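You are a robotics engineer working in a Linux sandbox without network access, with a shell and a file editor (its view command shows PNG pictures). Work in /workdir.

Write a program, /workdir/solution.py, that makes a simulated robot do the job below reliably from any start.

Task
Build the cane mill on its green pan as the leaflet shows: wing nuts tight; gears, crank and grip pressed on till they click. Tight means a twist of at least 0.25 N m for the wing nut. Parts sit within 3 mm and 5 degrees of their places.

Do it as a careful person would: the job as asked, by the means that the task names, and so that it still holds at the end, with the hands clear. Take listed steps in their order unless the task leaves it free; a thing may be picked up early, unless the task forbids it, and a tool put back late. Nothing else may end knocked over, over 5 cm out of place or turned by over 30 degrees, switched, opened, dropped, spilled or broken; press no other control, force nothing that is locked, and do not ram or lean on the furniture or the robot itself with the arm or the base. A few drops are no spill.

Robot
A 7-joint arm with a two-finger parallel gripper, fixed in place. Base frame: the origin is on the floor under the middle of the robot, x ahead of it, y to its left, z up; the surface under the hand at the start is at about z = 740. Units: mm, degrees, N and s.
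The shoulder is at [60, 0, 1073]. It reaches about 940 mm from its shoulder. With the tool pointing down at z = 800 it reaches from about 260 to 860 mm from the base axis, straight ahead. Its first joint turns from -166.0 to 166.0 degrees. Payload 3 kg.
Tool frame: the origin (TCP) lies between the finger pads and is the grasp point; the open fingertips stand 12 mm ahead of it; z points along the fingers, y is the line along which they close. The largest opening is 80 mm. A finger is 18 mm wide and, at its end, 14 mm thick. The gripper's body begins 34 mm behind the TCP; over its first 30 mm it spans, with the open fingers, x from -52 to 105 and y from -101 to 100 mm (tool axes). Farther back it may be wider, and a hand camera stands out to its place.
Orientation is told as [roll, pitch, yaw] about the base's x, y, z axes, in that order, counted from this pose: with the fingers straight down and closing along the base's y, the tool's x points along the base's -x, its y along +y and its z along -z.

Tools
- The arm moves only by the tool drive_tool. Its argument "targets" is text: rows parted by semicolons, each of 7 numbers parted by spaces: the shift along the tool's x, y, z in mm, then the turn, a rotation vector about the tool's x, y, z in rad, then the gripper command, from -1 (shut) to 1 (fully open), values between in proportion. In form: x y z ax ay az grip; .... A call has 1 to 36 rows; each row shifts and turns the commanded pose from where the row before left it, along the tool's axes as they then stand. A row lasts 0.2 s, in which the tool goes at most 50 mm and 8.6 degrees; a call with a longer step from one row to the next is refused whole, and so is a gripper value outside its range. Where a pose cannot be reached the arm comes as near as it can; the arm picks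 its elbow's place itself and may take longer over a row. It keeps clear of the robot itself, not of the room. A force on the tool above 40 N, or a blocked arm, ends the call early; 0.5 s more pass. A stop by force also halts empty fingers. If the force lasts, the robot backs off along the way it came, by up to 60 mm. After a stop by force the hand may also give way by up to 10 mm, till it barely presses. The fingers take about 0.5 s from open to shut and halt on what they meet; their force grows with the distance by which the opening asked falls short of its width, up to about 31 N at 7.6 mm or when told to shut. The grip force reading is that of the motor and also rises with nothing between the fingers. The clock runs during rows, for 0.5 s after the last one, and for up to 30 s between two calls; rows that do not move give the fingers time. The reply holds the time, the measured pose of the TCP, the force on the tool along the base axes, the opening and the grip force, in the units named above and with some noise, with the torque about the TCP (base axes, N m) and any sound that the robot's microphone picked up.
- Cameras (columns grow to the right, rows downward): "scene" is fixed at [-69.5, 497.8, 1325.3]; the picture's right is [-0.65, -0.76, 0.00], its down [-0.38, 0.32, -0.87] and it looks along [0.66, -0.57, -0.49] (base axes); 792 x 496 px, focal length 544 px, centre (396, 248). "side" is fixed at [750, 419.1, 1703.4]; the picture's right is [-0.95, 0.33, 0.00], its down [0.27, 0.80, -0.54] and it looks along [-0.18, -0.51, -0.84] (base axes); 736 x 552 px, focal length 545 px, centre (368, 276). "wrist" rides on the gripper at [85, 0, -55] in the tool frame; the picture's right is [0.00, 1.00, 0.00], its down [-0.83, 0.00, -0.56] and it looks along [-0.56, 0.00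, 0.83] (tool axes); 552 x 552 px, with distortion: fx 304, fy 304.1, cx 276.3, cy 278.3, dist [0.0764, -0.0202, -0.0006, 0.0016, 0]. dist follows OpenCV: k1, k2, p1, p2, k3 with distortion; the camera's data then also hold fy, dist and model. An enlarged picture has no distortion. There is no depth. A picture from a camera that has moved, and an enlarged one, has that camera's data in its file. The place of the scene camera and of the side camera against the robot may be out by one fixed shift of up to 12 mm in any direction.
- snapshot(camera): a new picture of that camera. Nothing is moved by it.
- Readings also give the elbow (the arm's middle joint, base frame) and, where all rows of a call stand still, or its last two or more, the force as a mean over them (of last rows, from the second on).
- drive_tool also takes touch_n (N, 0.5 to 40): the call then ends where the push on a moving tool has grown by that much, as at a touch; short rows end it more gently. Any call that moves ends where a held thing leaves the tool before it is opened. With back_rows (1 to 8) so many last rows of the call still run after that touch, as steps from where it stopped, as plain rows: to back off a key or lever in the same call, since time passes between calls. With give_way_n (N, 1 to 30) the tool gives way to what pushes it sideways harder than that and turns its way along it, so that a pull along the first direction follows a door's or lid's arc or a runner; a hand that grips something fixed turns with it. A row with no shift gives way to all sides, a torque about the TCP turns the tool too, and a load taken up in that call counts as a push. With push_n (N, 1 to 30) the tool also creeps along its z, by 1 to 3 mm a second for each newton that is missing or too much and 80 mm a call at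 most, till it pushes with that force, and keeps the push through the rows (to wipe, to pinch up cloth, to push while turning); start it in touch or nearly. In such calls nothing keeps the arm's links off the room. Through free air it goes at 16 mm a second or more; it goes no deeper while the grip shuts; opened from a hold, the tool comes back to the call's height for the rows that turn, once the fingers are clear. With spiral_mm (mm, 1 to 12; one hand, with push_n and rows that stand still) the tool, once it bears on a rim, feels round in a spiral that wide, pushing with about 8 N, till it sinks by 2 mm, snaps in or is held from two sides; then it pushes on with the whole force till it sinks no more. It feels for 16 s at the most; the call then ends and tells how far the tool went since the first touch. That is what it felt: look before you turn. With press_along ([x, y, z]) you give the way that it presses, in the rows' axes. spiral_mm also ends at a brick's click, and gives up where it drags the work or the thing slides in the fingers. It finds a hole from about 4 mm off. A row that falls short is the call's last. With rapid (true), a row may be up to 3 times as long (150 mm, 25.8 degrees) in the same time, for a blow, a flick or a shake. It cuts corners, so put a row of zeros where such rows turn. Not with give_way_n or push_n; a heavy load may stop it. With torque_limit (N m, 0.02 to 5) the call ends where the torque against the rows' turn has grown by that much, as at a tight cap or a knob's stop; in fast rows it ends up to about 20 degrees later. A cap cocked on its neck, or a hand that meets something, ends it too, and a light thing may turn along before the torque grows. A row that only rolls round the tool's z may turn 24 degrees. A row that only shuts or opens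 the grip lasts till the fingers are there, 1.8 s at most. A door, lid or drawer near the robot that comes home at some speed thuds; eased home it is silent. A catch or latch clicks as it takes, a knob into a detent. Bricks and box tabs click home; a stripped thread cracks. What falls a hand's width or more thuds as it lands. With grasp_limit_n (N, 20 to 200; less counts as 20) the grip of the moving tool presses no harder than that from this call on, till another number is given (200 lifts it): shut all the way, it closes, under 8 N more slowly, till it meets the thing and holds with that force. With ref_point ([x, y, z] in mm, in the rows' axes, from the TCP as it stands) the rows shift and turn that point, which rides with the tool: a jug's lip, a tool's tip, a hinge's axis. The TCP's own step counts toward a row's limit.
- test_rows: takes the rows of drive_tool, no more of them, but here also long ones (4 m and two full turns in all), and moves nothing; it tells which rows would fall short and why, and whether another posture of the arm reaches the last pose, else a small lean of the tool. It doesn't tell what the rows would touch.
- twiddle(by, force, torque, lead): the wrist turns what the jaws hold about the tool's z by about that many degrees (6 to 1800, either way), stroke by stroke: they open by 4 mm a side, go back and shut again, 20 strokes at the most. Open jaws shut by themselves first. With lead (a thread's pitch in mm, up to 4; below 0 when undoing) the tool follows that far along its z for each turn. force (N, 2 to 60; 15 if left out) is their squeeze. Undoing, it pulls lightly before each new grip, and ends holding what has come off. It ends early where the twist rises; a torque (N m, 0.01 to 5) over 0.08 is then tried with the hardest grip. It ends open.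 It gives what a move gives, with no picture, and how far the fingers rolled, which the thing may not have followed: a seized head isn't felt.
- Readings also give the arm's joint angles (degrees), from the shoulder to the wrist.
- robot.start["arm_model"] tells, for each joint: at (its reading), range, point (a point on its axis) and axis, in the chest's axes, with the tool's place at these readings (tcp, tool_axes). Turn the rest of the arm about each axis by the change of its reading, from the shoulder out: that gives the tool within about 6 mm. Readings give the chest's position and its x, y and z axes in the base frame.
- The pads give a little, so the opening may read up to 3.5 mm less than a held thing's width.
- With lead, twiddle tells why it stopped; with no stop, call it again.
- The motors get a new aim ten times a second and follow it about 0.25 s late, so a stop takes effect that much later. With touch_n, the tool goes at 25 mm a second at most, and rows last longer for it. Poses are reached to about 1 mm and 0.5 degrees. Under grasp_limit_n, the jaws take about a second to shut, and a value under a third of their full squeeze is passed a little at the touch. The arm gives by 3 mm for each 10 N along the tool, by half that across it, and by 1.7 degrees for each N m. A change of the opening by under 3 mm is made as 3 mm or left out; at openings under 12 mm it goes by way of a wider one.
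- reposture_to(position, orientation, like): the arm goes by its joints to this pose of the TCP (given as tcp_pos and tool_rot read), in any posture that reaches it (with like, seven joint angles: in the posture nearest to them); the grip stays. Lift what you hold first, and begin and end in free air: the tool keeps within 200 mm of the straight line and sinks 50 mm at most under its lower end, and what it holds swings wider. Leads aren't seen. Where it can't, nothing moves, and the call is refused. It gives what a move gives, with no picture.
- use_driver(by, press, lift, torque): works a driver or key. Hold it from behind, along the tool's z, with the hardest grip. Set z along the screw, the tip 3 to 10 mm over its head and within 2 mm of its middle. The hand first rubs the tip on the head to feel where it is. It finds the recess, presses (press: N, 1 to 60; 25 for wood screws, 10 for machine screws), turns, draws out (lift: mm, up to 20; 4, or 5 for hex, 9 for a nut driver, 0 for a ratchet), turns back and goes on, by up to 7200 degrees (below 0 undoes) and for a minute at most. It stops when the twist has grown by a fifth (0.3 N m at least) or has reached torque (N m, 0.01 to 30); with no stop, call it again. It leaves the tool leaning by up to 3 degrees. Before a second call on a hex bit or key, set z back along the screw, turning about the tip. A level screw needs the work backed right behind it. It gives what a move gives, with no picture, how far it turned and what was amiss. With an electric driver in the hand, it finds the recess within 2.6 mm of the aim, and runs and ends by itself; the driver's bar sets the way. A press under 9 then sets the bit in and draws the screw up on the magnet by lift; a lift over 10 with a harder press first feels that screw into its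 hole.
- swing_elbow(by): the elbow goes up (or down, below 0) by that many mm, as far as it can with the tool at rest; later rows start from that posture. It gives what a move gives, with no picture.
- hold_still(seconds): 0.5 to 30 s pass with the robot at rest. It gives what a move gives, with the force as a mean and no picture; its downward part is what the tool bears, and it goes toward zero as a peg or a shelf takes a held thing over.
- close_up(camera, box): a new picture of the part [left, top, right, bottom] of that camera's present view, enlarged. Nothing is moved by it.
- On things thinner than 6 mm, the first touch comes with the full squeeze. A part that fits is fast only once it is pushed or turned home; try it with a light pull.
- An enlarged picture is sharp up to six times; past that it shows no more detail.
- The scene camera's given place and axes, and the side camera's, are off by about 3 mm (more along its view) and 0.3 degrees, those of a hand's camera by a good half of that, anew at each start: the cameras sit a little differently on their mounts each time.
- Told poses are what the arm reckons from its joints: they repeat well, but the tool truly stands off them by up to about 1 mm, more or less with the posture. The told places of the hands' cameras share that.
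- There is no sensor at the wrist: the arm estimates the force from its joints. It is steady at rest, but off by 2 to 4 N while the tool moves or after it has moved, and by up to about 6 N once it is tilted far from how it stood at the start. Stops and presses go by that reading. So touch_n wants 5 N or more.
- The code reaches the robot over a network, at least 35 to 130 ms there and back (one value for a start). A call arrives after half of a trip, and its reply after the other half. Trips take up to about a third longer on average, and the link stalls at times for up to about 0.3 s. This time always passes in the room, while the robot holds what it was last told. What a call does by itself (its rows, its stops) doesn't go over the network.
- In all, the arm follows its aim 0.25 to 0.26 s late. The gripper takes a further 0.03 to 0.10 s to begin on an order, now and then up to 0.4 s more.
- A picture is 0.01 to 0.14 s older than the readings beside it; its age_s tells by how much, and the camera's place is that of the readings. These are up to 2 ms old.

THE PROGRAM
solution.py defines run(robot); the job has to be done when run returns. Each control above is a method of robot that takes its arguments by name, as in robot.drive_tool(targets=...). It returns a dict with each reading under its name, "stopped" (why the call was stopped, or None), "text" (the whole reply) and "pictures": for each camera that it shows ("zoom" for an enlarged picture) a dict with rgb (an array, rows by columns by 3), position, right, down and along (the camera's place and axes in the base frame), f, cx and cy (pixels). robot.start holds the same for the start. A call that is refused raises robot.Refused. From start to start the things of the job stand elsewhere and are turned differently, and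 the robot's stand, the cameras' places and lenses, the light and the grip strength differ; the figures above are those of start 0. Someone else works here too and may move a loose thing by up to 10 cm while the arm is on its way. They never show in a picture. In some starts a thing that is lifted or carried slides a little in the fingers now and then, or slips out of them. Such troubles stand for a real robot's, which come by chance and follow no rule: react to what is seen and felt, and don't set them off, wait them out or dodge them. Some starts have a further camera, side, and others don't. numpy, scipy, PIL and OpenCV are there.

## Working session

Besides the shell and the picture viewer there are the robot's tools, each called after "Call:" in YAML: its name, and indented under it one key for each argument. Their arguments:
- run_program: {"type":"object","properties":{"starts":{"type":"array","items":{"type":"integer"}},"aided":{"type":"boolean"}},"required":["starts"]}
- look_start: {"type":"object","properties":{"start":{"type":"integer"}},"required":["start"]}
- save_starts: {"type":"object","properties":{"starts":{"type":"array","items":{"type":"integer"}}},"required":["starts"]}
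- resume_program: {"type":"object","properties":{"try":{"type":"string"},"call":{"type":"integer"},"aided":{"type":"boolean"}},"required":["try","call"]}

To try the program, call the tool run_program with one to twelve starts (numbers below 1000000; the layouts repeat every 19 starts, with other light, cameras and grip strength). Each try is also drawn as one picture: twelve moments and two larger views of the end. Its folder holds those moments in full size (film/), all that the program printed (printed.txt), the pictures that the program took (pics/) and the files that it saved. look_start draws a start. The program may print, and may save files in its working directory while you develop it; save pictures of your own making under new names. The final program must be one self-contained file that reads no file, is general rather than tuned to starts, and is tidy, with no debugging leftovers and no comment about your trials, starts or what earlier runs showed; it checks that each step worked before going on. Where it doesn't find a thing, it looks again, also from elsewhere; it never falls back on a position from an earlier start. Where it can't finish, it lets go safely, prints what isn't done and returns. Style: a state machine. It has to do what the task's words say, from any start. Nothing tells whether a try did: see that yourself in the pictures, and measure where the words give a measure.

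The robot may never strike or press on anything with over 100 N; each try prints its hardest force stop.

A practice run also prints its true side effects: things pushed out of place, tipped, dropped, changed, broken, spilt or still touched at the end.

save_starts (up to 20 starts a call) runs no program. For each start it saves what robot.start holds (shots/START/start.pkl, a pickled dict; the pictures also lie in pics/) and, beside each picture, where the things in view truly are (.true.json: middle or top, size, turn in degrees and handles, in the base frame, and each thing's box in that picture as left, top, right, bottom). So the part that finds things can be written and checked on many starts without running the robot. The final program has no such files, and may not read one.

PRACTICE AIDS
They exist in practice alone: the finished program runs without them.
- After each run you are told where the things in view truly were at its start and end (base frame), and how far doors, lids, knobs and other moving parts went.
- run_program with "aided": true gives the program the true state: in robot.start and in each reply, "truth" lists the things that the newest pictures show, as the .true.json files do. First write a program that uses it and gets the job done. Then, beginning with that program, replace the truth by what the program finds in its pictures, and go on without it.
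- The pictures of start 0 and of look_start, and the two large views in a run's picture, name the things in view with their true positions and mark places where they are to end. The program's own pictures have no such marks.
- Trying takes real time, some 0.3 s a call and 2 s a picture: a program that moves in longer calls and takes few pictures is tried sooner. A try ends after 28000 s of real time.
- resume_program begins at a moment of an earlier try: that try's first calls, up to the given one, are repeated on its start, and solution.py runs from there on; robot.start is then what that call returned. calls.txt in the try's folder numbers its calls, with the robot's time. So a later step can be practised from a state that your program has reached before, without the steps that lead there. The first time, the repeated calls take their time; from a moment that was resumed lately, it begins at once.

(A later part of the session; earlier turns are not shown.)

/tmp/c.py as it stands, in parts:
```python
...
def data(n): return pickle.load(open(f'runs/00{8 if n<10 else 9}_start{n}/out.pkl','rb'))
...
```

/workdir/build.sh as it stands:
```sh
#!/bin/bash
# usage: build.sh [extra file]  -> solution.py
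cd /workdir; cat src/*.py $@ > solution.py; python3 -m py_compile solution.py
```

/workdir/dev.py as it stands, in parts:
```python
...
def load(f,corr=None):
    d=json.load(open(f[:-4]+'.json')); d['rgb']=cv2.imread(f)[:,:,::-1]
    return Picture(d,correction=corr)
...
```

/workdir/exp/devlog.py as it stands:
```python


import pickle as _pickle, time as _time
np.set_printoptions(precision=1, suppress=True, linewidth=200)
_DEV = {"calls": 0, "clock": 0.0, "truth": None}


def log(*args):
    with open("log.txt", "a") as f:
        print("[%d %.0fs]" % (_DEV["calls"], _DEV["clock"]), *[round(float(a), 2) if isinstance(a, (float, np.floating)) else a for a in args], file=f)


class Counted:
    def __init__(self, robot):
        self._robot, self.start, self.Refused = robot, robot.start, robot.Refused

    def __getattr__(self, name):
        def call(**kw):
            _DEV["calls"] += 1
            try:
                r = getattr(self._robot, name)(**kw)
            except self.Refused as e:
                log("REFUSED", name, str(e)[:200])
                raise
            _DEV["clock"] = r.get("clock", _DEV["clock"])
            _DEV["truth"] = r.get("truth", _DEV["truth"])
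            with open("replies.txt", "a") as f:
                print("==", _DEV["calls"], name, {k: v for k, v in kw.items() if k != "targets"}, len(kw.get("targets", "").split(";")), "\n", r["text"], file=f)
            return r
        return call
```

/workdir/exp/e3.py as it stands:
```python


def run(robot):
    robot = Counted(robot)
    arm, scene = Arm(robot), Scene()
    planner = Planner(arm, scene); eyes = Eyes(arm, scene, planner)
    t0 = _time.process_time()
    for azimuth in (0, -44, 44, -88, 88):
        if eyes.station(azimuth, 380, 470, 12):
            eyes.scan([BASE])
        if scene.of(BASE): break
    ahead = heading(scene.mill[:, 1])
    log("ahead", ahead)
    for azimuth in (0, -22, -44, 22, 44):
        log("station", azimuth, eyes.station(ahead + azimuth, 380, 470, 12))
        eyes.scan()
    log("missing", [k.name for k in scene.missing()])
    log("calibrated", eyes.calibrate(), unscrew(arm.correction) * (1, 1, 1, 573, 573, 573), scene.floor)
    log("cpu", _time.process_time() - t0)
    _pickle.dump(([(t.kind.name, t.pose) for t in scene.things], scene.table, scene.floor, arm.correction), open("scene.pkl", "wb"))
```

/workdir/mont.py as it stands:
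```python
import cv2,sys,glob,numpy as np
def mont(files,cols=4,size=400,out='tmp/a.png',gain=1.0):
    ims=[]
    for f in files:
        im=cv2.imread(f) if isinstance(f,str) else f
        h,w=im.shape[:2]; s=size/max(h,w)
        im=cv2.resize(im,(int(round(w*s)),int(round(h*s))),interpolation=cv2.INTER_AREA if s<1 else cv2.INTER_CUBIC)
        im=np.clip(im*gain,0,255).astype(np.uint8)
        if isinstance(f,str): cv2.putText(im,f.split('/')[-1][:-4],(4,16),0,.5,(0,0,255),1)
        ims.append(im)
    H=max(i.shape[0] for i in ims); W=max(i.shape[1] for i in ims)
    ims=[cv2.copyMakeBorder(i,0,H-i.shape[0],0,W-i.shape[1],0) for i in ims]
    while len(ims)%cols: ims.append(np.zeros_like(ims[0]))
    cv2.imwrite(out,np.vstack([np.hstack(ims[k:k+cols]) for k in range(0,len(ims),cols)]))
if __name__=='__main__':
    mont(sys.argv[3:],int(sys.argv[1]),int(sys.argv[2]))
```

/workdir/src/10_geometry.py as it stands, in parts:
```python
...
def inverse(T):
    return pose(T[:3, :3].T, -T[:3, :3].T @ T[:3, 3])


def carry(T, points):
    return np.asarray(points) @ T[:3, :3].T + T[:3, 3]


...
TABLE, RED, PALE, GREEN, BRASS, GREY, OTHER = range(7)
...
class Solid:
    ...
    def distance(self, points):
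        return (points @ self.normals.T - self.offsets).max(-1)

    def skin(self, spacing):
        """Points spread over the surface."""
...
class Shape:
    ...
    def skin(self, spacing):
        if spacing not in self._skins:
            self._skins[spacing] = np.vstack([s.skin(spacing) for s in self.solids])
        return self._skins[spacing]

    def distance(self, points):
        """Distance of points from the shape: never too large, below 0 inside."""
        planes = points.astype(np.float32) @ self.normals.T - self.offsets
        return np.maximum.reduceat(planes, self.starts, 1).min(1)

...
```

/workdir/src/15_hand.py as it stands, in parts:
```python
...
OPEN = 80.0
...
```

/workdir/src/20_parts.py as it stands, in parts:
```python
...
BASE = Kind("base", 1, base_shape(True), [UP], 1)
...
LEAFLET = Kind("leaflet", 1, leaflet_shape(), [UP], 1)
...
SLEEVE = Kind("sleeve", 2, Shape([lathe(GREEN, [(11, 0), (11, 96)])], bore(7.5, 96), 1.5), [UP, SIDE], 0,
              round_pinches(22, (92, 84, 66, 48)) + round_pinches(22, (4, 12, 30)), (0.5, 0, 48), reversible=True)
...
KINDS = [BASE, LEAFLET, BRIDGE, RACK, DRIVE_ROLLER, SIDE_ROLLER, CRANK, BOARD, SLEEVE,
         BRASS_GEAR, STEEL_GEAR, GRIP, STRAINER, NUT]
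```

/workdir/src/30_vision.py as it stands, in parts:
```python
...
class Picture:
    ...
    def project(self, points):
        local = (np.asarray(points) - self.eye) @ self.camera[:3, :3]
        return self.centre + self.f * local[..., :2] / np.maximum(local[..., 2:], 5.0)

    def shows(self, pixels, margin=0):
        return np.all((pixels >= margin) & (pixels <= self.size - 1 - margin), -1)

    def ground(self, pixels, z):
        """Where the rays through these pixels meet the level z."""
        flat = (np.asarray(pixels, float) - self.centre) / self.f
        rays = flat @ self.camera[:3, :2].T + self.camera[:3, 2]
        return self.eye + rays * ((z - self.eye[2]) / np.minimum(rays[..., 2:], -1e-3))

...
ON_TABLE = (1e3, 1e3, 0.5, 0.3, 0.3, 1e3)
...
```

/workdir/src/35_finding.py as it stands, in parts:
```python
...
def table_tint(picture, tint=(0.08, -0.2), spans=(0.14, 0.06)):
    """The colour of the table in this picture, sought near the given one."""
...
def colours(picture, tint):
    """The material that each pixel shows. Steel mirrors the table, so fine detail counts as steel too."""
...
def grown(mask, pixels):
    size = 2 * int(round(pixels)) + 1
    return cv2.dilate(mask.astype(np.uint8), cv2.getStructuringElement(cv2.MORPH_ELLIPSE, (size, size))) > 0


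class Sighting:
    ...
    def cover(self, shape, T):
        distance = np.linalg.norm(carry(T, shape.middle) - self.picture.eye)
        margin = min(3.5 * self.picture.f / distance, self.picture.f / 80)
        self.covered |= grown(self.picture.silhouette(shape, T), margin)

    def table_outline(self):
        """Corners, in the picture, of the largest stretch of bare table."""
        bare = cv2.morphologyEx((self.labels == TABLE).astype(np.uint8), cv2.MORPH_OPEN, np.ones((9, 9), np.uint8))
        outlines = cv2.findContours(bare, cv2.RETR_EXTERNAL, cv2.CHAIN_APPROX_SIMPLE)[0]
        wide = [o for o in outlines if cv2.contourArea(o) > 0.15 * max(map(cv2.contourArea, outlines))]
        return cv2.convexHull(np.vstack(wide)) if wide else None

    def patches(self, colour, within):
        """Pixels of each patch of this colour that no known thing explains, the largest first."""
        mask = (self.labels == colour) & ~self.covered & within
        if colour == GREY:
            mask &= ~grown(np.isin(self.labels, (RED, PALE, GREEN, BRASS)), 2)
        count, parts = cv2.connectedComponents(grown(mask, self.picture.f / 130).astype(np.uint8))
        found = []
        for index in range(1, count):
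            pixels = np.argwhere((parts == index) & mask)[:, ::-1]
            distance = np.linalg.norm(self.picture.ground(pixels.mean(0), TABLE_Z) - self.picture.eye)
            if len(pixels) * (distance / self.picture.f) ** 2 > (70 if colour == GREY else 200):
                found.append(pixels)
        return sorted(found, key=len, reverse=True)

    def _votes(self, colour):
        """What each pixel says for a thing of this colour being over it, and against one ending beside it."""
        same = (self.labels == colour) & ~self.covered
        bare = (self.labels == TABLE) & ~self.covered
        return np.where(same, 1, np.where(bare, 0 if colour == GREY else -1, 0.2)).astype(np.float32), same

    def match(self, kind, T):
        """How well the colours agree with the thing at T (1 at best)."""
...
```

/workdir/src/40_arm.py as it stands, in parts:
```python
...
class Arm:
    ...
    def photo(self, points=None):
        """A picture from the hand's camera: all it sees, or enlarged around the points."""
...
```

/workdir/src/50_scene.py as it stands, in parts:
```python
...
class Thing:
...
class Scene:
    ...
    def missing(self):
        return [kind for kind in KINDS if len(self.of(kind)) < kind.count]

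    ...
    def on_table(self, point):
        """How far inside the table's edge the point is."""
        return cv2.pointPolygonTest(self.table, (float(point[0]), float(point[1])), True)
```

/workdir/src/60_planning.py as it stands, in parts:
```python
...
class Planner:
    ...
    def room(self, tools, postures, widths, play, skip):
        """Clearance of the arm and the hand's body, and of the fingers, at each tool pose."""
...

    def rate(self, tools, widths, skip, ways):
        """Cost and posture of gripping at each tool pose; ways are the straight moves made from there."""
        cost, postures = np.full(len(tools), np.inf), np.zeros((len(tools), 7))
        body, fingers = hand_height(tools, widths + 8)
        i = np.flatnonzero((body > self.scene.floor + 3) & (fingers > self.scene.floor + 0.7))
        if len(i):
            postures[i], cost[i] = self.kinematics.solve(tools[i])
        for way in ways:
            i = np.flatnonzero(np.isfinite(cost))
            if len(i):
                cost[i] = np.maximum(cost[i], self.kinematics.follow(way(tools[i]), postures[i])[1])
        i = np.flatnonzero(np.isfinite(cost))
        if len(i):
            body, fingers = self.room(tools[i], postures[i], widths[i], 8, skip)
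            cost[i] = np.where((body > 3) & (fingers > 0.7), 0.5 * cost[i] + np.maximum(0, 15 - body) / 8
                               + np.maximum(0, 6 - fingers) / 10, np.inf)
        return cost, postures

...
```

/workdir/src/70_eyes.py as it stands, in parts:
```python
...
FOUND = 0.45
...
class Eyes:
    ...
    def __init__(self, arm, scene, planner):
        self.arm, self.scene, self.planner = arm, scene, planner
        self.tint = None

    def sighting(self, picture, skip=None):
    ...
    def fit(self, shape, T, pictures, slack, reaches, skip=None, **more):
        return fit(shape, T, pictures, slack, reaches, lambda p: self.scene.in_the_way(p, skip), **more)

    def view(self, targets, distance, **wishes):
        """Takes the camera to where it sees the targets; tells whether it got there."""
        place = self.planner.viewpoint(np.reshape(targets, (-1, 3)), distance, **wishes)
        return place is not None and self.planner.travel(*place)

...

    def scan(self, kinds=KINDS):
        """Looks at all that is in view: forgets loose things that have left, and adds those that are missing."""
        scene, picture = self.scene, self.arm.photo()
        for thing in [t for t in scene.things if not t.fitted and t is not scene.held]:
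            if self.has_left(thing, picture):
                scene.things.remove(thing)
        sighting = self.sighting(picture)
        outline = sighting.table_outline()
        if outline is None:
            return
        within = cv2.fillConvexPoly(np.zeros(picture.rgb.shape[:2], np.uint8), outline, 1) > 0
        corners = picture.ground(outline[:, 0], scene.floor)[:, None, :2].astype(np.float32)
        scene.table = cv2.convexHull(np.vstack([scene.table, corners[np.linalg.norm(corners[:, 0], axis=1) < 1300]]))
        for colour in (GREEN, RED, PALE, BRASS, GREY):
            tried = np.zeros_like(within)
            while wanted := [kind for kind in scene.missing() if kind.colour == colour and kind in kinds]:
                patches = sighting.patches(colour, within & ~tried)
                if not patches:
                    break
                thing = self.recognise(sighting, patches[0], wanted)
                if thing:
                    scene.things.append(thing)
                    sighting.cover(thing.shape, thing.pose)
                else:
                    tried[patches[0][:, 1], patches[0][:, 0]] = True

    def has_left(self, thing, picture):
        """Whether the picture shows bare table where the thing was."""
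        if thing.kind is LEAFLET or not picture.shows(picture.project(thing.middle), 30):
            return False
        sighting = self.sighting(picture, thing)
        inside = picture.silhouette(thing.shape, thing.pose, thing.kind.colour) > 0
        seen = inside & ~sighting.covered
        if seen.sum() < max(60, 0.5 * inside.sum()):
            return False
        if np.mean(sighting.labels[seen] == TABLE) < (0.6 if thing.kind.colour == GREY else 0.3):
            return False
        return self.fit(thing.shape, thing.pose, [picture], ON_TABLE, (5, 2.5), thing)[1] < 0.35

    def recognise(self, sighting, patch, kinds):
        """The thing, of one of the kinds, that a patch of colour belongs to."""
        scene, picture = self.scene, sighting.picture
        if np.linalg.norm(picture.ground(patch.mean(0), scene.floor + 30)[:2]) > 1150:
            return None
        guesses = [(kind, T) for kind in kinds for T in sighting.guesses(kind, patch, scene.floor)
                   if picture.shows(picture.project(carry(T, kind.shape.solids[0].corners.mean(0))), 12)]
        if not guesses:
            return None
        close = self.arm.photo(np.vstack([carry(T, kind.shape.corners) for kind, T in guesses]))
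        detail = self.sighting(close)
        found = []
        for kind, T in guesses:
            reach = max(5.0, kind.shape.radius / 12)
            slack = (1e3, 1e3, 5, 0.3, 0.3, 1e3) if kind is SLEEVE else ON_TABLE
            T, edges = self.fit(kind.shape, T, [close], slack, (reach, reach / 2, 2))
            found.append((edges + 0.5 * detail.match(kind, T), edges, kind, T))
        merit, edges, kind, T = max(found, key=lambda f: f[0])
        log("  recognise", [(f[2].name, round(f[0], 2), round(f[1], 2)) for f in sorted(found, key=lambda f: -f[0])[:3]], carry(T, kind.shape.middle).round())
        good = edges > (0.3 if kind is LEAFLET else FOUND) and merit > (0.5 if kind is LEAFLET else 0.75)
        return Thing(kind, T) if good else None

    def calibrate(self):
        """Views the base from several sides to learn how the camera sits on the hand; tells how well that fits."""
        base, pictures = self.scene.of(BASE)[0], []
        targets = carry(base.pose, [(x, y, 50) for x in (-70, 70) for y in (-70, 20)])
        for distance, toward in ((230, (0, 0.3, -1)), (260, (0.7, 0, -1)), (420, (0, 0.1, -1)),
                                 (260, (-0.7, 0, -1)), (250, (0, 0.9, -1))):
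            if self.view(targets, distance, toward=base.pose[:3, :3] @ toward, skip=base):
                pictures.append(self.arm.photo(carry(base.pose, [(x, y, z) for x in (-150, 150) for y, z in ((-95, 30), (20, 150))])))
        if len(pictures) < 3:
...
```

```bash
cd /workdir && cat > /tmp/l.py <<'E'
import sys; sys.path.insert(0,'/workdir')
from dev import *
PAL=np.array([(200,200,200),(0,0,200),(120,200,255),(0,140,0),(0,200,200),(255,0,0),(0,0,0)],np.uint8)
ims=[]
for n in sys.argv[2:]:
    p=load(f'{sys.argv[1]}/pics/{int(n):03d}_zoom.png'); t=table_tint(p)
    ims+=[p.rgb[:,:,::-1].copy(),PAL[colours(p,t)]]
mont(ims,4,460)
E
python3 /tmp/l.py runs/010_start0 5 26 45 46
```

```text
(no output)
```

View /workdir/tmp/a.png

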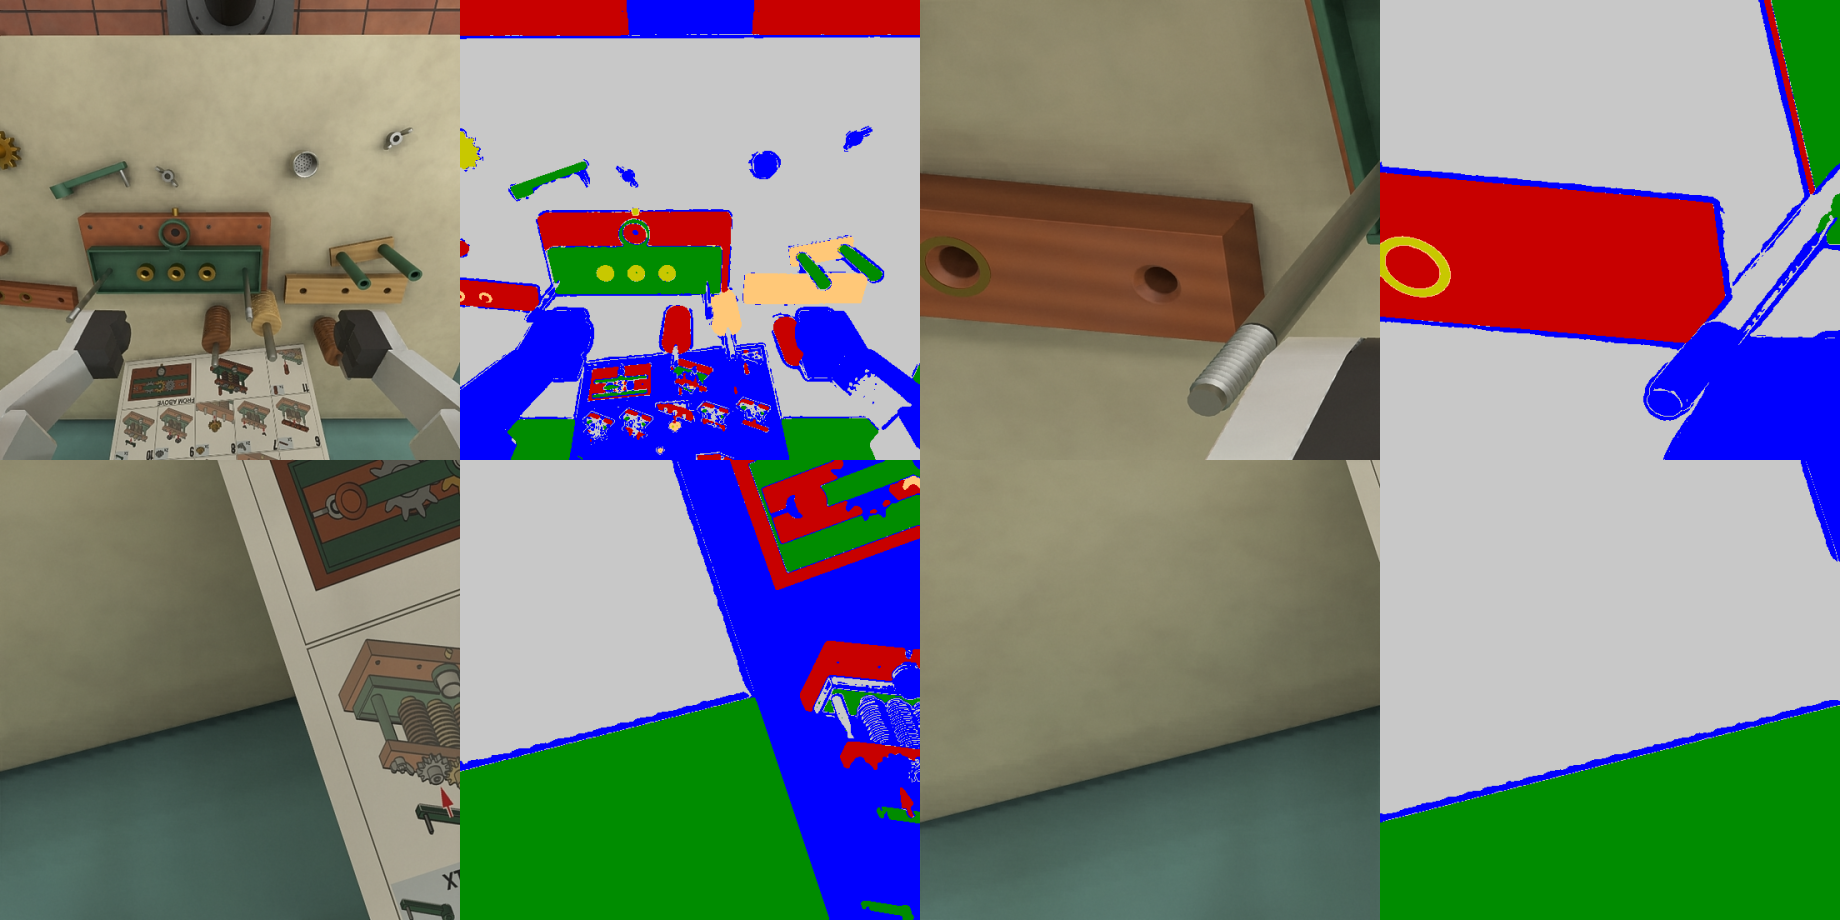

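```bash
cd /workdir && cut -c1-110 runs/010_start0/calls.txt | sed -n '1,32p'
```

```text
1 1.8 s reposture_to
2 1.8 s close_up
3 2.0 s close_up
4 2.9 s reposture_to
5 2.9 s close_up
6 3.3 s close_up
7 3.5 s close_up
8 3.8 s close_up
9 4.3 s close_up
10 5.0 s close_up
11 5.5 s close_up
12 6.1 s close_up
13 6.4 s close_up
14 6.6 s close_up
15 7.2 s close_up
16 8.3 s close_up
17 9.3 s close_up
18 10.1 s close_up
19 10.5 s close_up
20 10.8 s close_up
21 11.2 s close_up
22 11.6 s close_up
23 11.9 s close_up
24 12.2 s close_up
25 13.9 s reposture_to
26 14.0 s close_up
27 14.2 s close_up
28 14.5 s close_up
29 14.8 s close_up
30 15.4 s close_up
31 16.3 s close_up
32 16.7 s close_up
```

```bash
cd /workdir && python3 - <<'E'
import re
s=open('src/35_finding.py').read()
s=s.replace("""            mask &= ~grown(np.isin(self.labels, (RED, PALE, GREEN, BRASS)), 2)
""","""            mask &= ~grown(np.isin(self.labels, (RED, PALE, GREEN, BRASS)), 2)
            mask &= grown(~grown(~grown(mask, 1), 4), 8)
""")
open('src/35_finding.py','w').write(s)

s=open('src/70_eyes.py').read()
a=s.index('    def scan(self'); b=s.index('    def has_left')
s=s[:a]+'''    def scan(self, kinds=KINDS, sure=0.58):
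        """Looks at all that is in view: forgets loose things that have left, and adds those that are missing."""
        scene, picture = self.scene, self.arm.photo()
        for thing in [t for t in scene.things if not t.fitted and t is not scene.held]:
            if self.has_left(thing, picture):
                log("  left", thing.kind.name, thing.middle)
                scene.things.remove(thing)
        sighting = self.sighting(picture)
        outline = sighting.table_outline()
        if outline is None:
            return
        within = cv2.fillConvexPoly(np.zeros(picture.rgb.shape[:2], np.uint8), outline, 1) > 0
        corners = picture.ground(outline[:, 0], scene.floor)[:, None, :2].astype(np.float32)
        scene.table = cv2.convexHull(np.vstack([scene.table, corners[np.linalg.norm(corners[:, 0], axis=1) < 1300]]))
        for colour in (GREEN, RED, PALE, BRASS, GREY):
            tried = np.zeros_like(within)
            while wanted := [kind for kind in scene.missing() if kind.colour == colour and kind in kinds]:
                patches = sighting.patches(colour, within & ~tried)
                if not patches:
                    break
                tried[patches[0][:, 1], patches[0][:, 0]] = True
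                spot = picture.ground(patches[0].mean(0), scene.floor + 15)
                if np.linalg.norm(spot[:2]) > (1300 if LEAFLET in wanted else 1000) or scene.on_table(spot) < 20:
                    continue
                thing = self.recognise(sighting, patches[0], wanted, sure)
                if thing:
                    scene.things.append(thing)
                    sighting.cover(thing.shape, thing.pose)
                else:
                    self.doubts.append((colour, spot))

    def settle_doubts(self):
        """Looks from nearby at the patches that were not recognised, as long as things of their colour are missing."""
        scene, doubts, seen = self.scene, self.doubts, []
        self.doubts = []
        for colour, spot in sorted(doubts, key=lambda doubt: np.linalg.norm(doubt[1][:2])):
            wanted = any(kind.colour == colour and kind is not LEAFLET for kind in scene.missing())
            taken = any(t.shape.distance(carry(inverse(t.pose), spot[None]))[0] < 8 for t in scene.things)
            if wanted and not taken and all(np.linalg.norm(spot - other) > 50 for other in seen):
                seen.append(spot)
                log("  doubt", colour, spot)
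                if self.view(spot, 300):
                    self.scan(sure=FOUND)
        self.doubts = []

'''+s[b:]
a=s.index('    def recognise'); b=s.index('    def calibrate')
s=s[:a]+'''    def recognise(self, sighting, patch, kinds, sure):
        """The thing, of one of the kinds, that a patch of colour belongs to."""
        scene, picture = self.scene, sighting.picture
        guesses = [(kind, T) for kind in kinds for T in sighting.guesses(kind, patch, scene.floor)]
        if not guesses or not picture.shows(patch, 2).all():
            return None
        close = self.arm.photo(np.vstack([carry(T, kind.shape.corners) for kind, T in guesses]))
        detail = self.sighting(close)
        found = []
        for kind, T in guesses:
            reach = max(5.0, kind.shape.radius / 12)
            slack = (1e3, 1e3, 5, 0.3, 0.3, 1e3) if kind is SLEEVE else ON_TABLE
            T, edges = self.fit(kind.shape, T, [close], slack, (reach, reach / 2, 2))
            found.append((edges + 0.5 * detail.match(kind, T), edges, kind, T))
        merit, edges, kind, T = max(found, key=lambda f: f[0])
        shown = detail.share(kind.shape.solids[0], T)
        log("  recognise", [(f[2].name, round(f[0], 2), round(f[1], 2)) for f in sorted(found, key=lambda f: -f[0])[:2]], carry(T, kind.shape.middle).round(), shown)
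        if kind in (LEAFLET, BASE):
            sure = 0.4
        return Thing(kind, T) if edges > sure - 0.1 and merit > sure + 0.4 and shown > 1.3 * sure else None

'''+s[b:]
s=s.replace("        self.tint = None\n","        self.tint, self.doubts = None, []\n")
open('src/70_eyes.py','w').write(s)

s=open('src/35_finding.py').read()
s=s.replace('''    def _votes(self''','''    def share(self, solid, T):
        """How much of the solid lies in the picture and is not covered."""
        pixels = self.picture.project(carry(T, solid.skin(6)))
        columns, rows = pixels[self.picture.shows(pixels)].astype(int).T
        return np.sum(~self.covered[rows, columns]) / len(pixels)

    def _votes(self''')
open('src/35_finding.py','w').write(s)

s=open('src/60_planning.py').read()
s=s.replace('''    def rate(self, tools''','''    def opening(self, tool, posture, width, skip):
        """How wide the fingers may open around a thing of this width."""
        fingers = self.room(tool[None], posture[None], np.array([width + 8]), 16, skip)[1][0]
        return min(OPEN, width + (20 if fingers > 1 else 9))

    def rate(self, tools''')
open('src/60_planning.py','w').write(s)
E
cat >> dev.py <<'E'
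def log(*a): print(*a)
def rundir(n,s): return glob.glob(f'/workdir/runs/{n:03d}_*{s}')[0] if isinstance(s,str) else f'/workdir/runs/{n:03d}_start{s}'
def pic(run,call,corr=None):
    calls=[int(l.split()[0]) for l in open(run+'/calls.txt') if 'close_up' in l]
    files=sorted(glob.glob(run+'/pics/*_zoom.png'),key=lambda f:int(f.split('/')[-1].split('_')[0]))
    calls=calls[-len(files):]
    return load(files[calls.index(call)],corr)
KIND={k.name:k for k in KINDS}
E
python3 - <<'E'
s=open('/workdir/exp/e3.py').read()
s=s.replace('''    log("missing"''','''    log("missing", [k.name for k in scene.missing()])
    eyes.settle_doubts()
    log("missing"''')
open('/workdir/exp/e3.py','w').write(s)
E
./build.sh exp/devlog.py exp/e3.py && echo ok
```

```text
ok
```

Call:
run_program:
  starts: [0,2,4,10,12,14,16]

```text
start 0: the program ran to its end; ended at 55 s after 68 calls; force stops 0; side effects: none; picture: runs/011_start0/film.png
truly, at the start (base frame, mm): side roller middle [791.0, 204.0, 810.0], turned -142.0 degrees; side roller middle [760.0, -29.0, 810.0], turned -33.0 degrees; drive roller middle [717.0, 63.0, 822.0], turned 119.0 degrees; spacer sleeve middle [606.0, 293.0, 796.0], turned -78.0 degrees; spacer sleeve middle [622.0, 215.0, 796.0], turned -78.0 degrees; mill bridge middle [701.0, -474.0, 750.0], turned -97.0 degrees; juice strainer middle [443.0, 120.0, 756.0], turned -113.0 degrees; wing nut middle [404.0, 269.0, 751.0], turned -48.0 degrees; wing nut middle [464.0, -109.0, 751.0], turned -134.0 degrees; brass gear middle [420.0, -386.0, 754.0], turned -168.0 degrees; steel gear middle [412.0, -490.0, 752.0], turned 95.0 degrees; steel gear middle [558.0, -641.0, 752.0], turned -70.0 degrees; mill crank middle [480.0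, -239.0, 752.0], turned 108.0 degrees; crank grip middle [596.0, -458.0, 754.0], turned -101.0 degrees; peg board middle [614.0, 254.0, 754.0], turned -78.0 degrees
truly, at the end (base frame, mm): side roller middle [791.0, 204.0, 810.0], turned -142.0 degrees; side roller middle [760.0, -29.0, 810.0], turned -33.0 degrees; drive roller middle [717.0, 63.0, 822.0], turned 119.0 degrees; spacer sleeve middle [606.0, 293.0, 796.0], turned -78.0 degrees; spacer sleeve middle [622.0, 215.0, 796.0], turned -78.0 degrees; mill bridge middle [701.0, -474.0, 750.0], turned -97.0 degrees; juice strainer middle [443.0, 120.0, 756.0], turned -113.0 degrees; wing nut middle [404.0, 269.0, 751.0], turned -48.0 degrees; wing nut middle [464.0, -109.0, 751.0], turned -134.0 degrees; brass gear middle [420.0, -386.0, 754.0], turned -168.0 degrees; steel gear middle [412.0, -490.0, 752.0], turned 95.0 degrees; steel gear middle [558.0, -641.0, 752.0], turned -70.0 degrees; mill crank middle [480.0, -239.0, 752.0], turned 108.0 degrees; crank grip middle [596.0, -458.0, 754.0], turned -101.0 degrees; peg board middle [614.0, 254.0, 754.0], turned -78.0 degrees; roller rack middle [695.0, 230.0, 749.0], turned -90.0 degrees

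start 2: the program ran to its end; ended at 44 s after 53 calls; force stops 0; side effects: none; picture: runs/011_start2/film.png
truly, at the start (base frame, mm): side roller middle [575.0, 561.0, 810.0], turned -66.0 degrees; side roller middle [757.0, 240.0, 767.0], turned -93.0 degrees; drive roller middle [796.0, 302.0, 822.0], turned 164.0 degrees; spacer sleeve middle [562.0, 425.0, 796.0], turned -90.0 degrees; spacer sleeve middle [562.0, 345.0, 796.0], turned -90.0 degrees; mill bridge middle [651.0, -479.0, 750.0], turned 62.0 degrees; juice strainer middle [448.0, 428.0, 756.0], turned 46.0 degrees; wing nut middle [691.0, 129.0, 751.0], turned 3.0 degrees; wing nut middle [730.0, 78.0, 751.0], turned -133.0 degrees; brass gear middle [447.0, -222.0, 754.0], turned 90.0 degrees; steel gear middle [356.0, -414.0, 752.0], turned 147.0 degrees; steel gear middle [386.0, -35.0, 752.0], turned -129.0 degrees; mill crank middle [707.0, -61.0, 752.0], turned 68.0 degrees; crank grip middle [636.0, -192.0, 754.0], turned -106.0 degrees
truly, at the end (base frame, mm): side roller middle [575.0, 561.0, 810.0], turned -66.0 degrees; side roller middle [757.0, 240.0, 767.0], turned -93.0 degrees; drive roller middle [796.0, 302.0, 822.0], turned 164.0 degrees; spacer sleeve middle [562.0, 425.0, 796.0], turned -90.0 degrees; spacer sleeve middle [562.0, 345.0, 796.0], turned -90.0 degrees; mill bridge middle [651.0, -479.0, 750.0], turned 62.0 degrees; juice strainer middle [448.0, 428.0, 756.0], turned 46.0 degrees; wing nut middle [691.0, 129.0, 751.0], turned 3.0 degrees; wing nut middle [730.0, 78.0, 751.0], turned -133.0 degrees; brass gear middle [447.0, -222.0, 754.0], turned 90.0 degrees; steel gear middle [356.0, -414.0, 752.0], turned 147.0 degrees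; steel gear middle [386.0, -35.0, 752.0], turned -129.0 degrees; mill crank middle [707.0, -61.0, 752.0], turned 68.0 degrees; crank grip middle [636.0, -192.0, 754.0], turned -106.0 degrees; roller rack middle [635.0, 311.0, 749.0], turned -91.0 degrees; cane mill leaflet middle [891.0, 15.0, 873.0], turned -90.0 degrees

start 4: the program ran to its end; ended at 99 s after 130 calls; force stops 0; side effects: none; picture: runs/011_start4/film.png
truly, at the start (base frame, mm): side roller middle [556.0, 314.0, 810.0], turned 91.0 degrees; side roller middle [444.0, 128.0, 810.0], turned 146.0 degrees; drive roller middle [758.0, 226.0, 822.0], turned -47.0 degrees; spacer sleeve middle [610.0, 527.0, 796.0], turned -91.0 degrees; spacer sleeve middle [609.0, 447.0, 796.0], turned -91.0 degrees; mill bridge middle [685.0, -242.0, 750.0], turned -85.0 degrees; juice strainer middle [409.0, 295.0, 756.0], turned 20.0 degrees; wing nut middle [563.0, 627.0, 751.0], turned 146.0 degrees; wing nut middle [726.0, 122.0, 751.0], turned 166.0 degrees; brass gear middle [594.0, -321.0, 754.0], turned 174.0 degrees; steel gear middle [777.0, 34.0, 752.0], turned 24.0 degrees; steel gear middle [482.0, -14.0, 752.0], turned -66.0 degrees; mill crank middle [582.0, -170.0, 761.0], turned -106.0 degrees; crank grip middle [470.0, -132.0, 754.0], turned 78.0 degrees
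truly, at the end (base frame, mm): side roller middle [556.0, 314.0, 810.0], turned 91.0 degrees; side roller middle [444.0, 128.0, 810.0], turned 146.0 degrees; drive roller middle [758.0, 226.0, 822.0], turned -47.0 degrees; spacer sleeve middle [610.0, 527.0, 796.0], turned -91.0 degrees; spacer sleeve middle [609.0, 447.0, 796.0], turned -91.0 degrees; mill bridge middle [685.0, -242.0, 750.0], turned -85.0 degrees; juice strainer middle [409.0, 295.0, 756.0], turned 20.0 degrees; wing nut middle [563.0, 627.0, 751.0], turned 146.0 degrees; wing nut middle [726.0, 122.0, 751.0], turned 166.0 degrees; brass gear middle [594.0, -321.0, 754.0], turned 174.0 degrees; steel gear middle [777.0, 34.0, 752.0], turned 24.0 degrees; steel gear middle [482.0, -14.0, 752.0], turned -66.0 degrees; mill crank middle [582.0, -170.0, 761.0], turned -106.0 degrees; crank grip middle [470.0, -132.0, 754.0], turned 78.0 degrees; roller rack middle [695.0, 430.0, 749.0], turned -90.0 degrees; peg board middle [609.0, 487.0, 754.0], turned -91.0 degrees

start 10: the program ran to its end; ended at 56 s after 64 calls; force stops 0; side effects: none; picture: runs/011_start10/film.png
truly, at the start (base frame, mm): side roller middle [817.0, 267.0, 810.0], turned 162.0 degrees; side roller middle [847.0, 404.0, 767.0], turned 92.0 degrees; drive roller middle [800.0, 13.0, 822.0], turned -107.0 degrees; spacer sleeve middle [541.0, 414.0, 796.0], turned -67.0 degrees; spacer sleeve middle [572.0, 340.0, 796.0], turned -67.0 degrees; mill bridge middle [754.0, -339.0, 750.0], turned -87.0 degrees; juice strainer middle [780.0, 181.0, 756.0], turned -86.0 degrees; wing nut middle [656.0, 264.0, 751.0], turned 4.0 degrees; wing nut middle [805.0, 103.0, 751.0], turned 52.0 degrees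; brass gear middle [483.0, -288.0, 754.0], turned -105.0 degrees; steel gear middle [596.0, -412.0, 752.0], turned -94.0 degrees; steel gear middle [872.0, -339.0, 752.0], turned 77.0 degrees; mill crank middle [464.0, 10.0, 752.0], turned -165.0 degrees; crank grip middle [833.0, -122.0, 754.0], turned -43.0 degrees
truly, at the end (base frame, mm): side roller middle [817.0, 267.0, 810.0], turned 162.0 degrees; side roller middle [847.0, 404.0, 767.0], turned 92.0 degrees; drive roller middle [800.0, 13.0, 822.0], turned -107.0 degrees; spacer sleeve middle [541.0, 414.0, 796.0], turned -67.0 degrees; spacer sleeve middle [572.0, 340.0, 796.0], turned -67.0 degrees; mill bridge middle [754.0, -339.0, 750.0], turned -87.0 degrees; juice strainer middle [780.0, 181.0, 756.0], turned -86.0 degrees; wing nut middle [656.0, 264.0, 751.0], turned 4.0 degrees; wing nut middle [805.0, 103.0, 751.0], turned 52.0 degrees; brass gear middle [483.0, -288.0, 754.0], turned -105.0 degrees; steel gear middle [596.0, -412.0, 752.0], turned -94.0 degrees; steel gear middle [872.0, -339.0, 752.0], turned 77.0 degrees; mill crank middle [464.0, 10.0, 752.0], turned -165.0 degrees; crank grip middle [833.0, -122.0, 754.0], turned -43.0 degrees; cane mill leaflet middle [999.0, -35.0, 873.0], turned -84.0 degrees; peg board middle [556.0, 377.0, 754.0], turned -67.0 degrees

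start 12: the program ran to its end; ended at 91 s after 100 calls; force stops 0; side effects: none; picture: runs/011_start12/film.png
truly, at the start (base frame, mm): side roller middle [889.0, 325.0, 810.0], turned -139.0 degrees; side roller middle [574.0, 154.0, 768.0], turned -63.0 degrees; drive roller middle [777.0, -96.0, 822.0], turned 48.0 degrees; spacer sleeve middle [520.0, 259.0, 796.0], turned -66.0 degrees; spacer sleeve middle [548.0, 206.0, 800.0], turned -79.0 degrees; mill bridge middle [489.0, -424.0, 750.0], turned -99.0 degrees; juice strainer middle [772.0, 65.0, 756.0], turned -36.0 degrees; wing nut middle [632.0, 260.0, 751.0], turned 99.0 degrees; wing nut middle [499.0, 388.0, 751.0], turned 175.0 degrees; brass gear middle [753.0, -536.0, 754.0], turned -29.0 degrees; steel gear middle [687.0, -373.0, 752.0], turned 174.0 degrees; steel gear middle [393.0, -100.0, 752.0], turned 176.0 degrees; mill crank middle [741.0, -268.0, 752.0], turned 25.0 degrees; crank grip middle [627.0, -547.0, 754.0], turned 151.0 degrees
truly, at the end (base frame, mm): side roller middle [889.0, 325.0, 810.0], turned -139.0 degrees; side roller middle [574.0, 154.0, 768.0], turned -63.0 degrees; drive roller middle [777.0, -96.0, 822.0], turned 48.0 degrees; spacer sleeve middle [520.0, 259.0, 796.0], turned -66.0 degrees; spacer sleeve middle [548.0, 206.0, 800.0], turned -79.0 degrees; mill bridge middle [489.0, -424.0, 750.0], turned -99.0 degrees; juice strainer middle [772.0, 65.0, 756.0], turned -36.0 degrees; wing nut middle [632.0, 260.0, 751.0], turned 99.0 degrees; wing nut middle [499.0, 388.0, 751.0], turned 175.0 degrees; brass gear middle [753.0, -536.0, 754.0], turned -29.0 degrees; steel gear middle [687.0, -373.0, 752.0], turned 174.0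 degrees; steel gear middle [393.0, -100.0, 752.0], turned 176.0 degrees; mill crank middle [741.0, -268.0, 752.0], turned 25.0 degrees; crank grip middle [627.0, -547.0, 754.0], turned 151.0 degrees; peg board middle [536.0, 223.0, 754.0], turned -65.0 degrees; roller rack middle [697.0, 281.0, 749.0], turned -89.0 degrees

start 14: the program ran to its end; ended at 73 s after 87 calls; force stops 0; side effects: none; picture: runs/011_start14/film.png
truly, at the start (base frame, mm): side roller middle [718.0, 429.0, 767.0], turned 175.0 degrees; side roller middle [848.0, 217.0, 810.0], turned 19.0 degrees; drive roller middle [562.0, 126.0, 767.0], turned 82.0 degrees; spacer sleeve middle [554.0, 323.0, 796.0], turned -104.0 degrees; spacer sleeve middle [535.0, 245.0, 796.0], turned -104.0 degrees; mill bridge middle [704.0, -519.0, 750.0], turned -92.0 degrees; juice strainer middle [743.0, -54.0, 756.0], turned -6.0 degrees; wing nut middle [486.0, 16.0, 751.0], turned -79.0 degrees; wing nut middle [472.0, 125.0, 751.0], turned -77.0 degrees; brass gear middle [396.0, -362.0, 754.0], turned -25.0 degrees; steel gear middle [780.0, -136.0, 752.0], turned 99.0 degrees; steel gear middle [566.0, -504.0, 752.0], turned 110.0 degrees; mill crank middle [461.0, -103.0, 752.0], turned -98.0 degrees; crank grip middle [828.0, -439.0, 754.0], turned 89.0 degrees
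truly, at the end (base frame, mm): side roller middle [718.0, 429.0, 767.0], turned 175.0 degrees; side roller middle [848.0, 217.0, 810.0], turned 19.0 degrees; drive roller middle [562.0, 126.0, 767.0], turned 82.0 degrees; spacer sleeve middle [554.0, 323.0, 796.0], turned -104.0 degrees; spacer sleeve middle [535.0, 245.0, 796.0], turned -104.0 degrees; mill bridge middle [704.0, -519.0, 750.0], turned -92.0 degrees; juice strainer middle [743.0, -54.0, 756.0], turned -6.0 degrees; wing nut middle [486.0, 16.0, 751.0], turned -79.0 degrees; wing nut middle [472.0, 125.0, 751.0], turned -77.0 degrees; brass gear middle [396.0, -362.0, 754.0], turned -25.0 degrees; steel gear middle [780.0, -136.0, 752.0], turned 99.0 degrees; steel gear middle [566.0, -504.0, 752.0], turned 110.0 degrees; mill crank middle [461.0, -103.0, 752.0], turned -98.0 degrees; crank grip middle [828.0, -439.0, 754.0], turned 89.0 degrees; roller rack middle [692.0, 211.0, 749.0], turned -91.0 degrees; cane mill leaflet middle [955.0, -87.0, 873.0], turned -97.0 degrees

start 16: the program ran to its end; ended at 58 s after 62 calls; force stops 0; side effects: none; picture: runs/011_start16/film.png
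truly, at the start (base frame, mm): side roller middle [123.0, 685.0, 810.0], turned -62.0 degrees; side roller middle [201.0, 633.0, 810.0], turned 25.0 degrees; drive roller middle [449.0, 732.0, 822.0], turned 81.0 degrees; spacer sleeve middle [187.0, 754.0, 796.0], turned -47.0 degrees; spacer sleeve middle [242.0, 696.0, 796.0], turned -47.0 degrees; mill bridge middle [749.0, 373.0, 750.0], turned -40.0 degrees; juice strainer middle [223.0, 465.0, 756.0], turned 91.0 degrees; wing nut middle [241.0, 550.0, 751.0], turned -150.0 degrees; wing nut middle [60.0, 780.0, 751.0], turned 4.0 degrees; brass gear middle [742.0, 192.0, 754.0], turned 114.0 degrees; steel gear middle [293.0, 397.0, 752.0], turned 87.0 degrees; steel gear middle [600.0, 99.0, 752.0], turned -6.0 degrees; mill crank middle [551.0, 613.0, 752.0], turned 160.0 degrees; crank grip middle [434.0, 215.0, 754.0], turned 5.0 degrees
truly, at the end (base frame, mm): side roller middle [123.0, 685.0, 810.0], turned -62.0 degrees; side roller middle [201.0, 633.0, 810.0], turned 25.0 degrees; drive roller middle [449.0, 732.0, 822.0], turned 81.0 degrees; spacer sleeve middle [187.0, 754.0, 796.0], turned -47.0 degrees; spacer sleeve middle [242.0, 696.0, 796.0], turned -47.0 degrees; mill bridge middle [749.0, 373.0, 750.0], turned -40.0 degrees; juice strainer middle [223.0, 465.0, 756.0], turned 91.0 degrees; wing nut middle [241.0, 550.0, 751.0], turned -150.0 degrees; wing nut middle [60.0, 780.0, 751.0], turned 4.0 degrees; brass gear middle [742.0, 192.0, 754.0], turned 114.0 degrees; steel gear middle [293.0, 397.0, 752.0], turned 87.0 degrees; steel gear middle [600.0, 99.0, 752.0], turned -6.0 degrees; mill crank middle [551.0, 613.0, 752.0], turned 160.0 degrees; crank grip middle [434.0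, 215.0, 754.0], turned 5.0 degrees; roller rack middle [293.0, 760.0, 749.0], turned -45.0 degrees; peg board middle [215.0, 725.0, 754.0], turned -47.0 degrees
```

```bash
cd /workdir && cat > /tmp/cmp.py <<'E'
import sys; sys.path.insert(0,'/tmp'); from c import *
for d in sorted(glob.glob(f'/workdir/runs/{int(sys.argv[1]):03d}_*')):
    n=int(d.split('start')[1])%19
    things,table,floor,corr=pickle.load(open(d+'/scene.pkl','rb'))[:4]
    truth,_=data(n); bad=[]; errs=[]
    for t in truth:
        if t['name'] not in NAMES: continue
        k=NAMES[t['name']]
        e=min([np.linalg.norm(carry(T,k.shape.middle)[:2]-t['centre'][:2]) for nm,T in things if nm==k.name],default=999)
        errs.append(e)
        if e>5: bad.append((k.name,round(e),t['centre']))
    L=[l.strip() for l in open(d+'/log.txt')]
    print(n,'median',np.round(np.median(errs),1),bad,[l.split('] ',1)[1] for l in L if 'missing' in l or 'calib' in l or 'cpu' in l], sum('doubt' in l for l in L),'doubts')
E
python3 /tmp/cmp.py 11
```

```text
0 median 1.6 [] ["missing ['leaflet', 'bridge', 'peg board', 'steel gear', 'grip']", "missing ['leaflet']", 'calibrated 0.72 [-1.1 -1.6  1.6 -0.1  1.7  0.2] 740.31', 'cpu 22.51'] 3 doubts
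10 median 3.1 [('sleeve', 8, [572.0, 340.0, 796.0]), ('wing nut', 216, [805.0, 103.0, 751.0]), ('steel gear', 5, [872.0, -339.0, 752.0])] ["missing ['drive roller', 'crank', 'peg board', 'steel gear', 'grip', 'wing nut']", "missing ['wing nut']", 'calibrated 0.72 [-1.3  0.3  1.6 -0.7 -0.9  1. ] 740.46', 'cpu 24.94'] 3 doubts
12 median 3.4 [('side roller', 6, [889.0, 325.0, 810.0]), ('sleeve', 6, [520.0, 259.0, 796.0]), ('sleeve', 64, [548.0, 206.0, 800.0])] ["missing ['leaflet', 'crank', 'sleeve']", "missing ['leaflet', 'sleeve']", 'calibrated 0.71 [ 0.2 -0.2  4.4  0.   1.6 -0.3] 739.89', 'cpu 42.64'] 6 doubts
14 median 2.9 [('side roller', 36, [718.0, 429.0, 767.0]), ('sleeve', 85, [535.0, 245.0, 796.0])] ["missing ['side roller', 'sleeve', 'steel gear', 'strainer']", "missing ['sleeve']", 'calibrated 0.72 [ 0.9  0.2  2.6 -1.3 -1.   0. ] 740.89', 'cpu 35.56'] 5 doubts
16 median 2.0 [] ["missing ['peg board']", 'missing []', 'calibrated 0.74 [-1.7  0.5 -2.   0.4 -0.2 -0.8] 741.55', 'cpu 18.16'] 1 doubts
2 median 2.4 [('drive roller', 999, [796.0, 302.0, 822.0]), ('sleeve', 75, [562.0, 425.0, 796.0]), ('sleeve', 7, [562.0, 345.0, 796.0])] ["missing ['drive roller', 'sleeve']", "missing ['drive roller', 'sleeve']", 'calibrated 0.73 [ 0.4 -1.3 -0.3  1.1 -1.7 -0.3] 740.8', 'cpu 14.99'] 1 doubts
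4 median 2.8 [('drive roller', 5, [758.0, 226.0, 822.0]), ('sleeve', 80, [609.0, 447.0, 796.0]), ('wing nut', 531, [726.0, 122.0, 751.0])] ["missing ['leaflet', 'sleeve', 'wing nut']", "missing ['leaflet', 'wing nut']", 'calibrated 0.63 [-1.   1.3 -1.8 -0.3 -1.1 -0.3] 740.25', 'cpu 49.03'] 7 doubts
```

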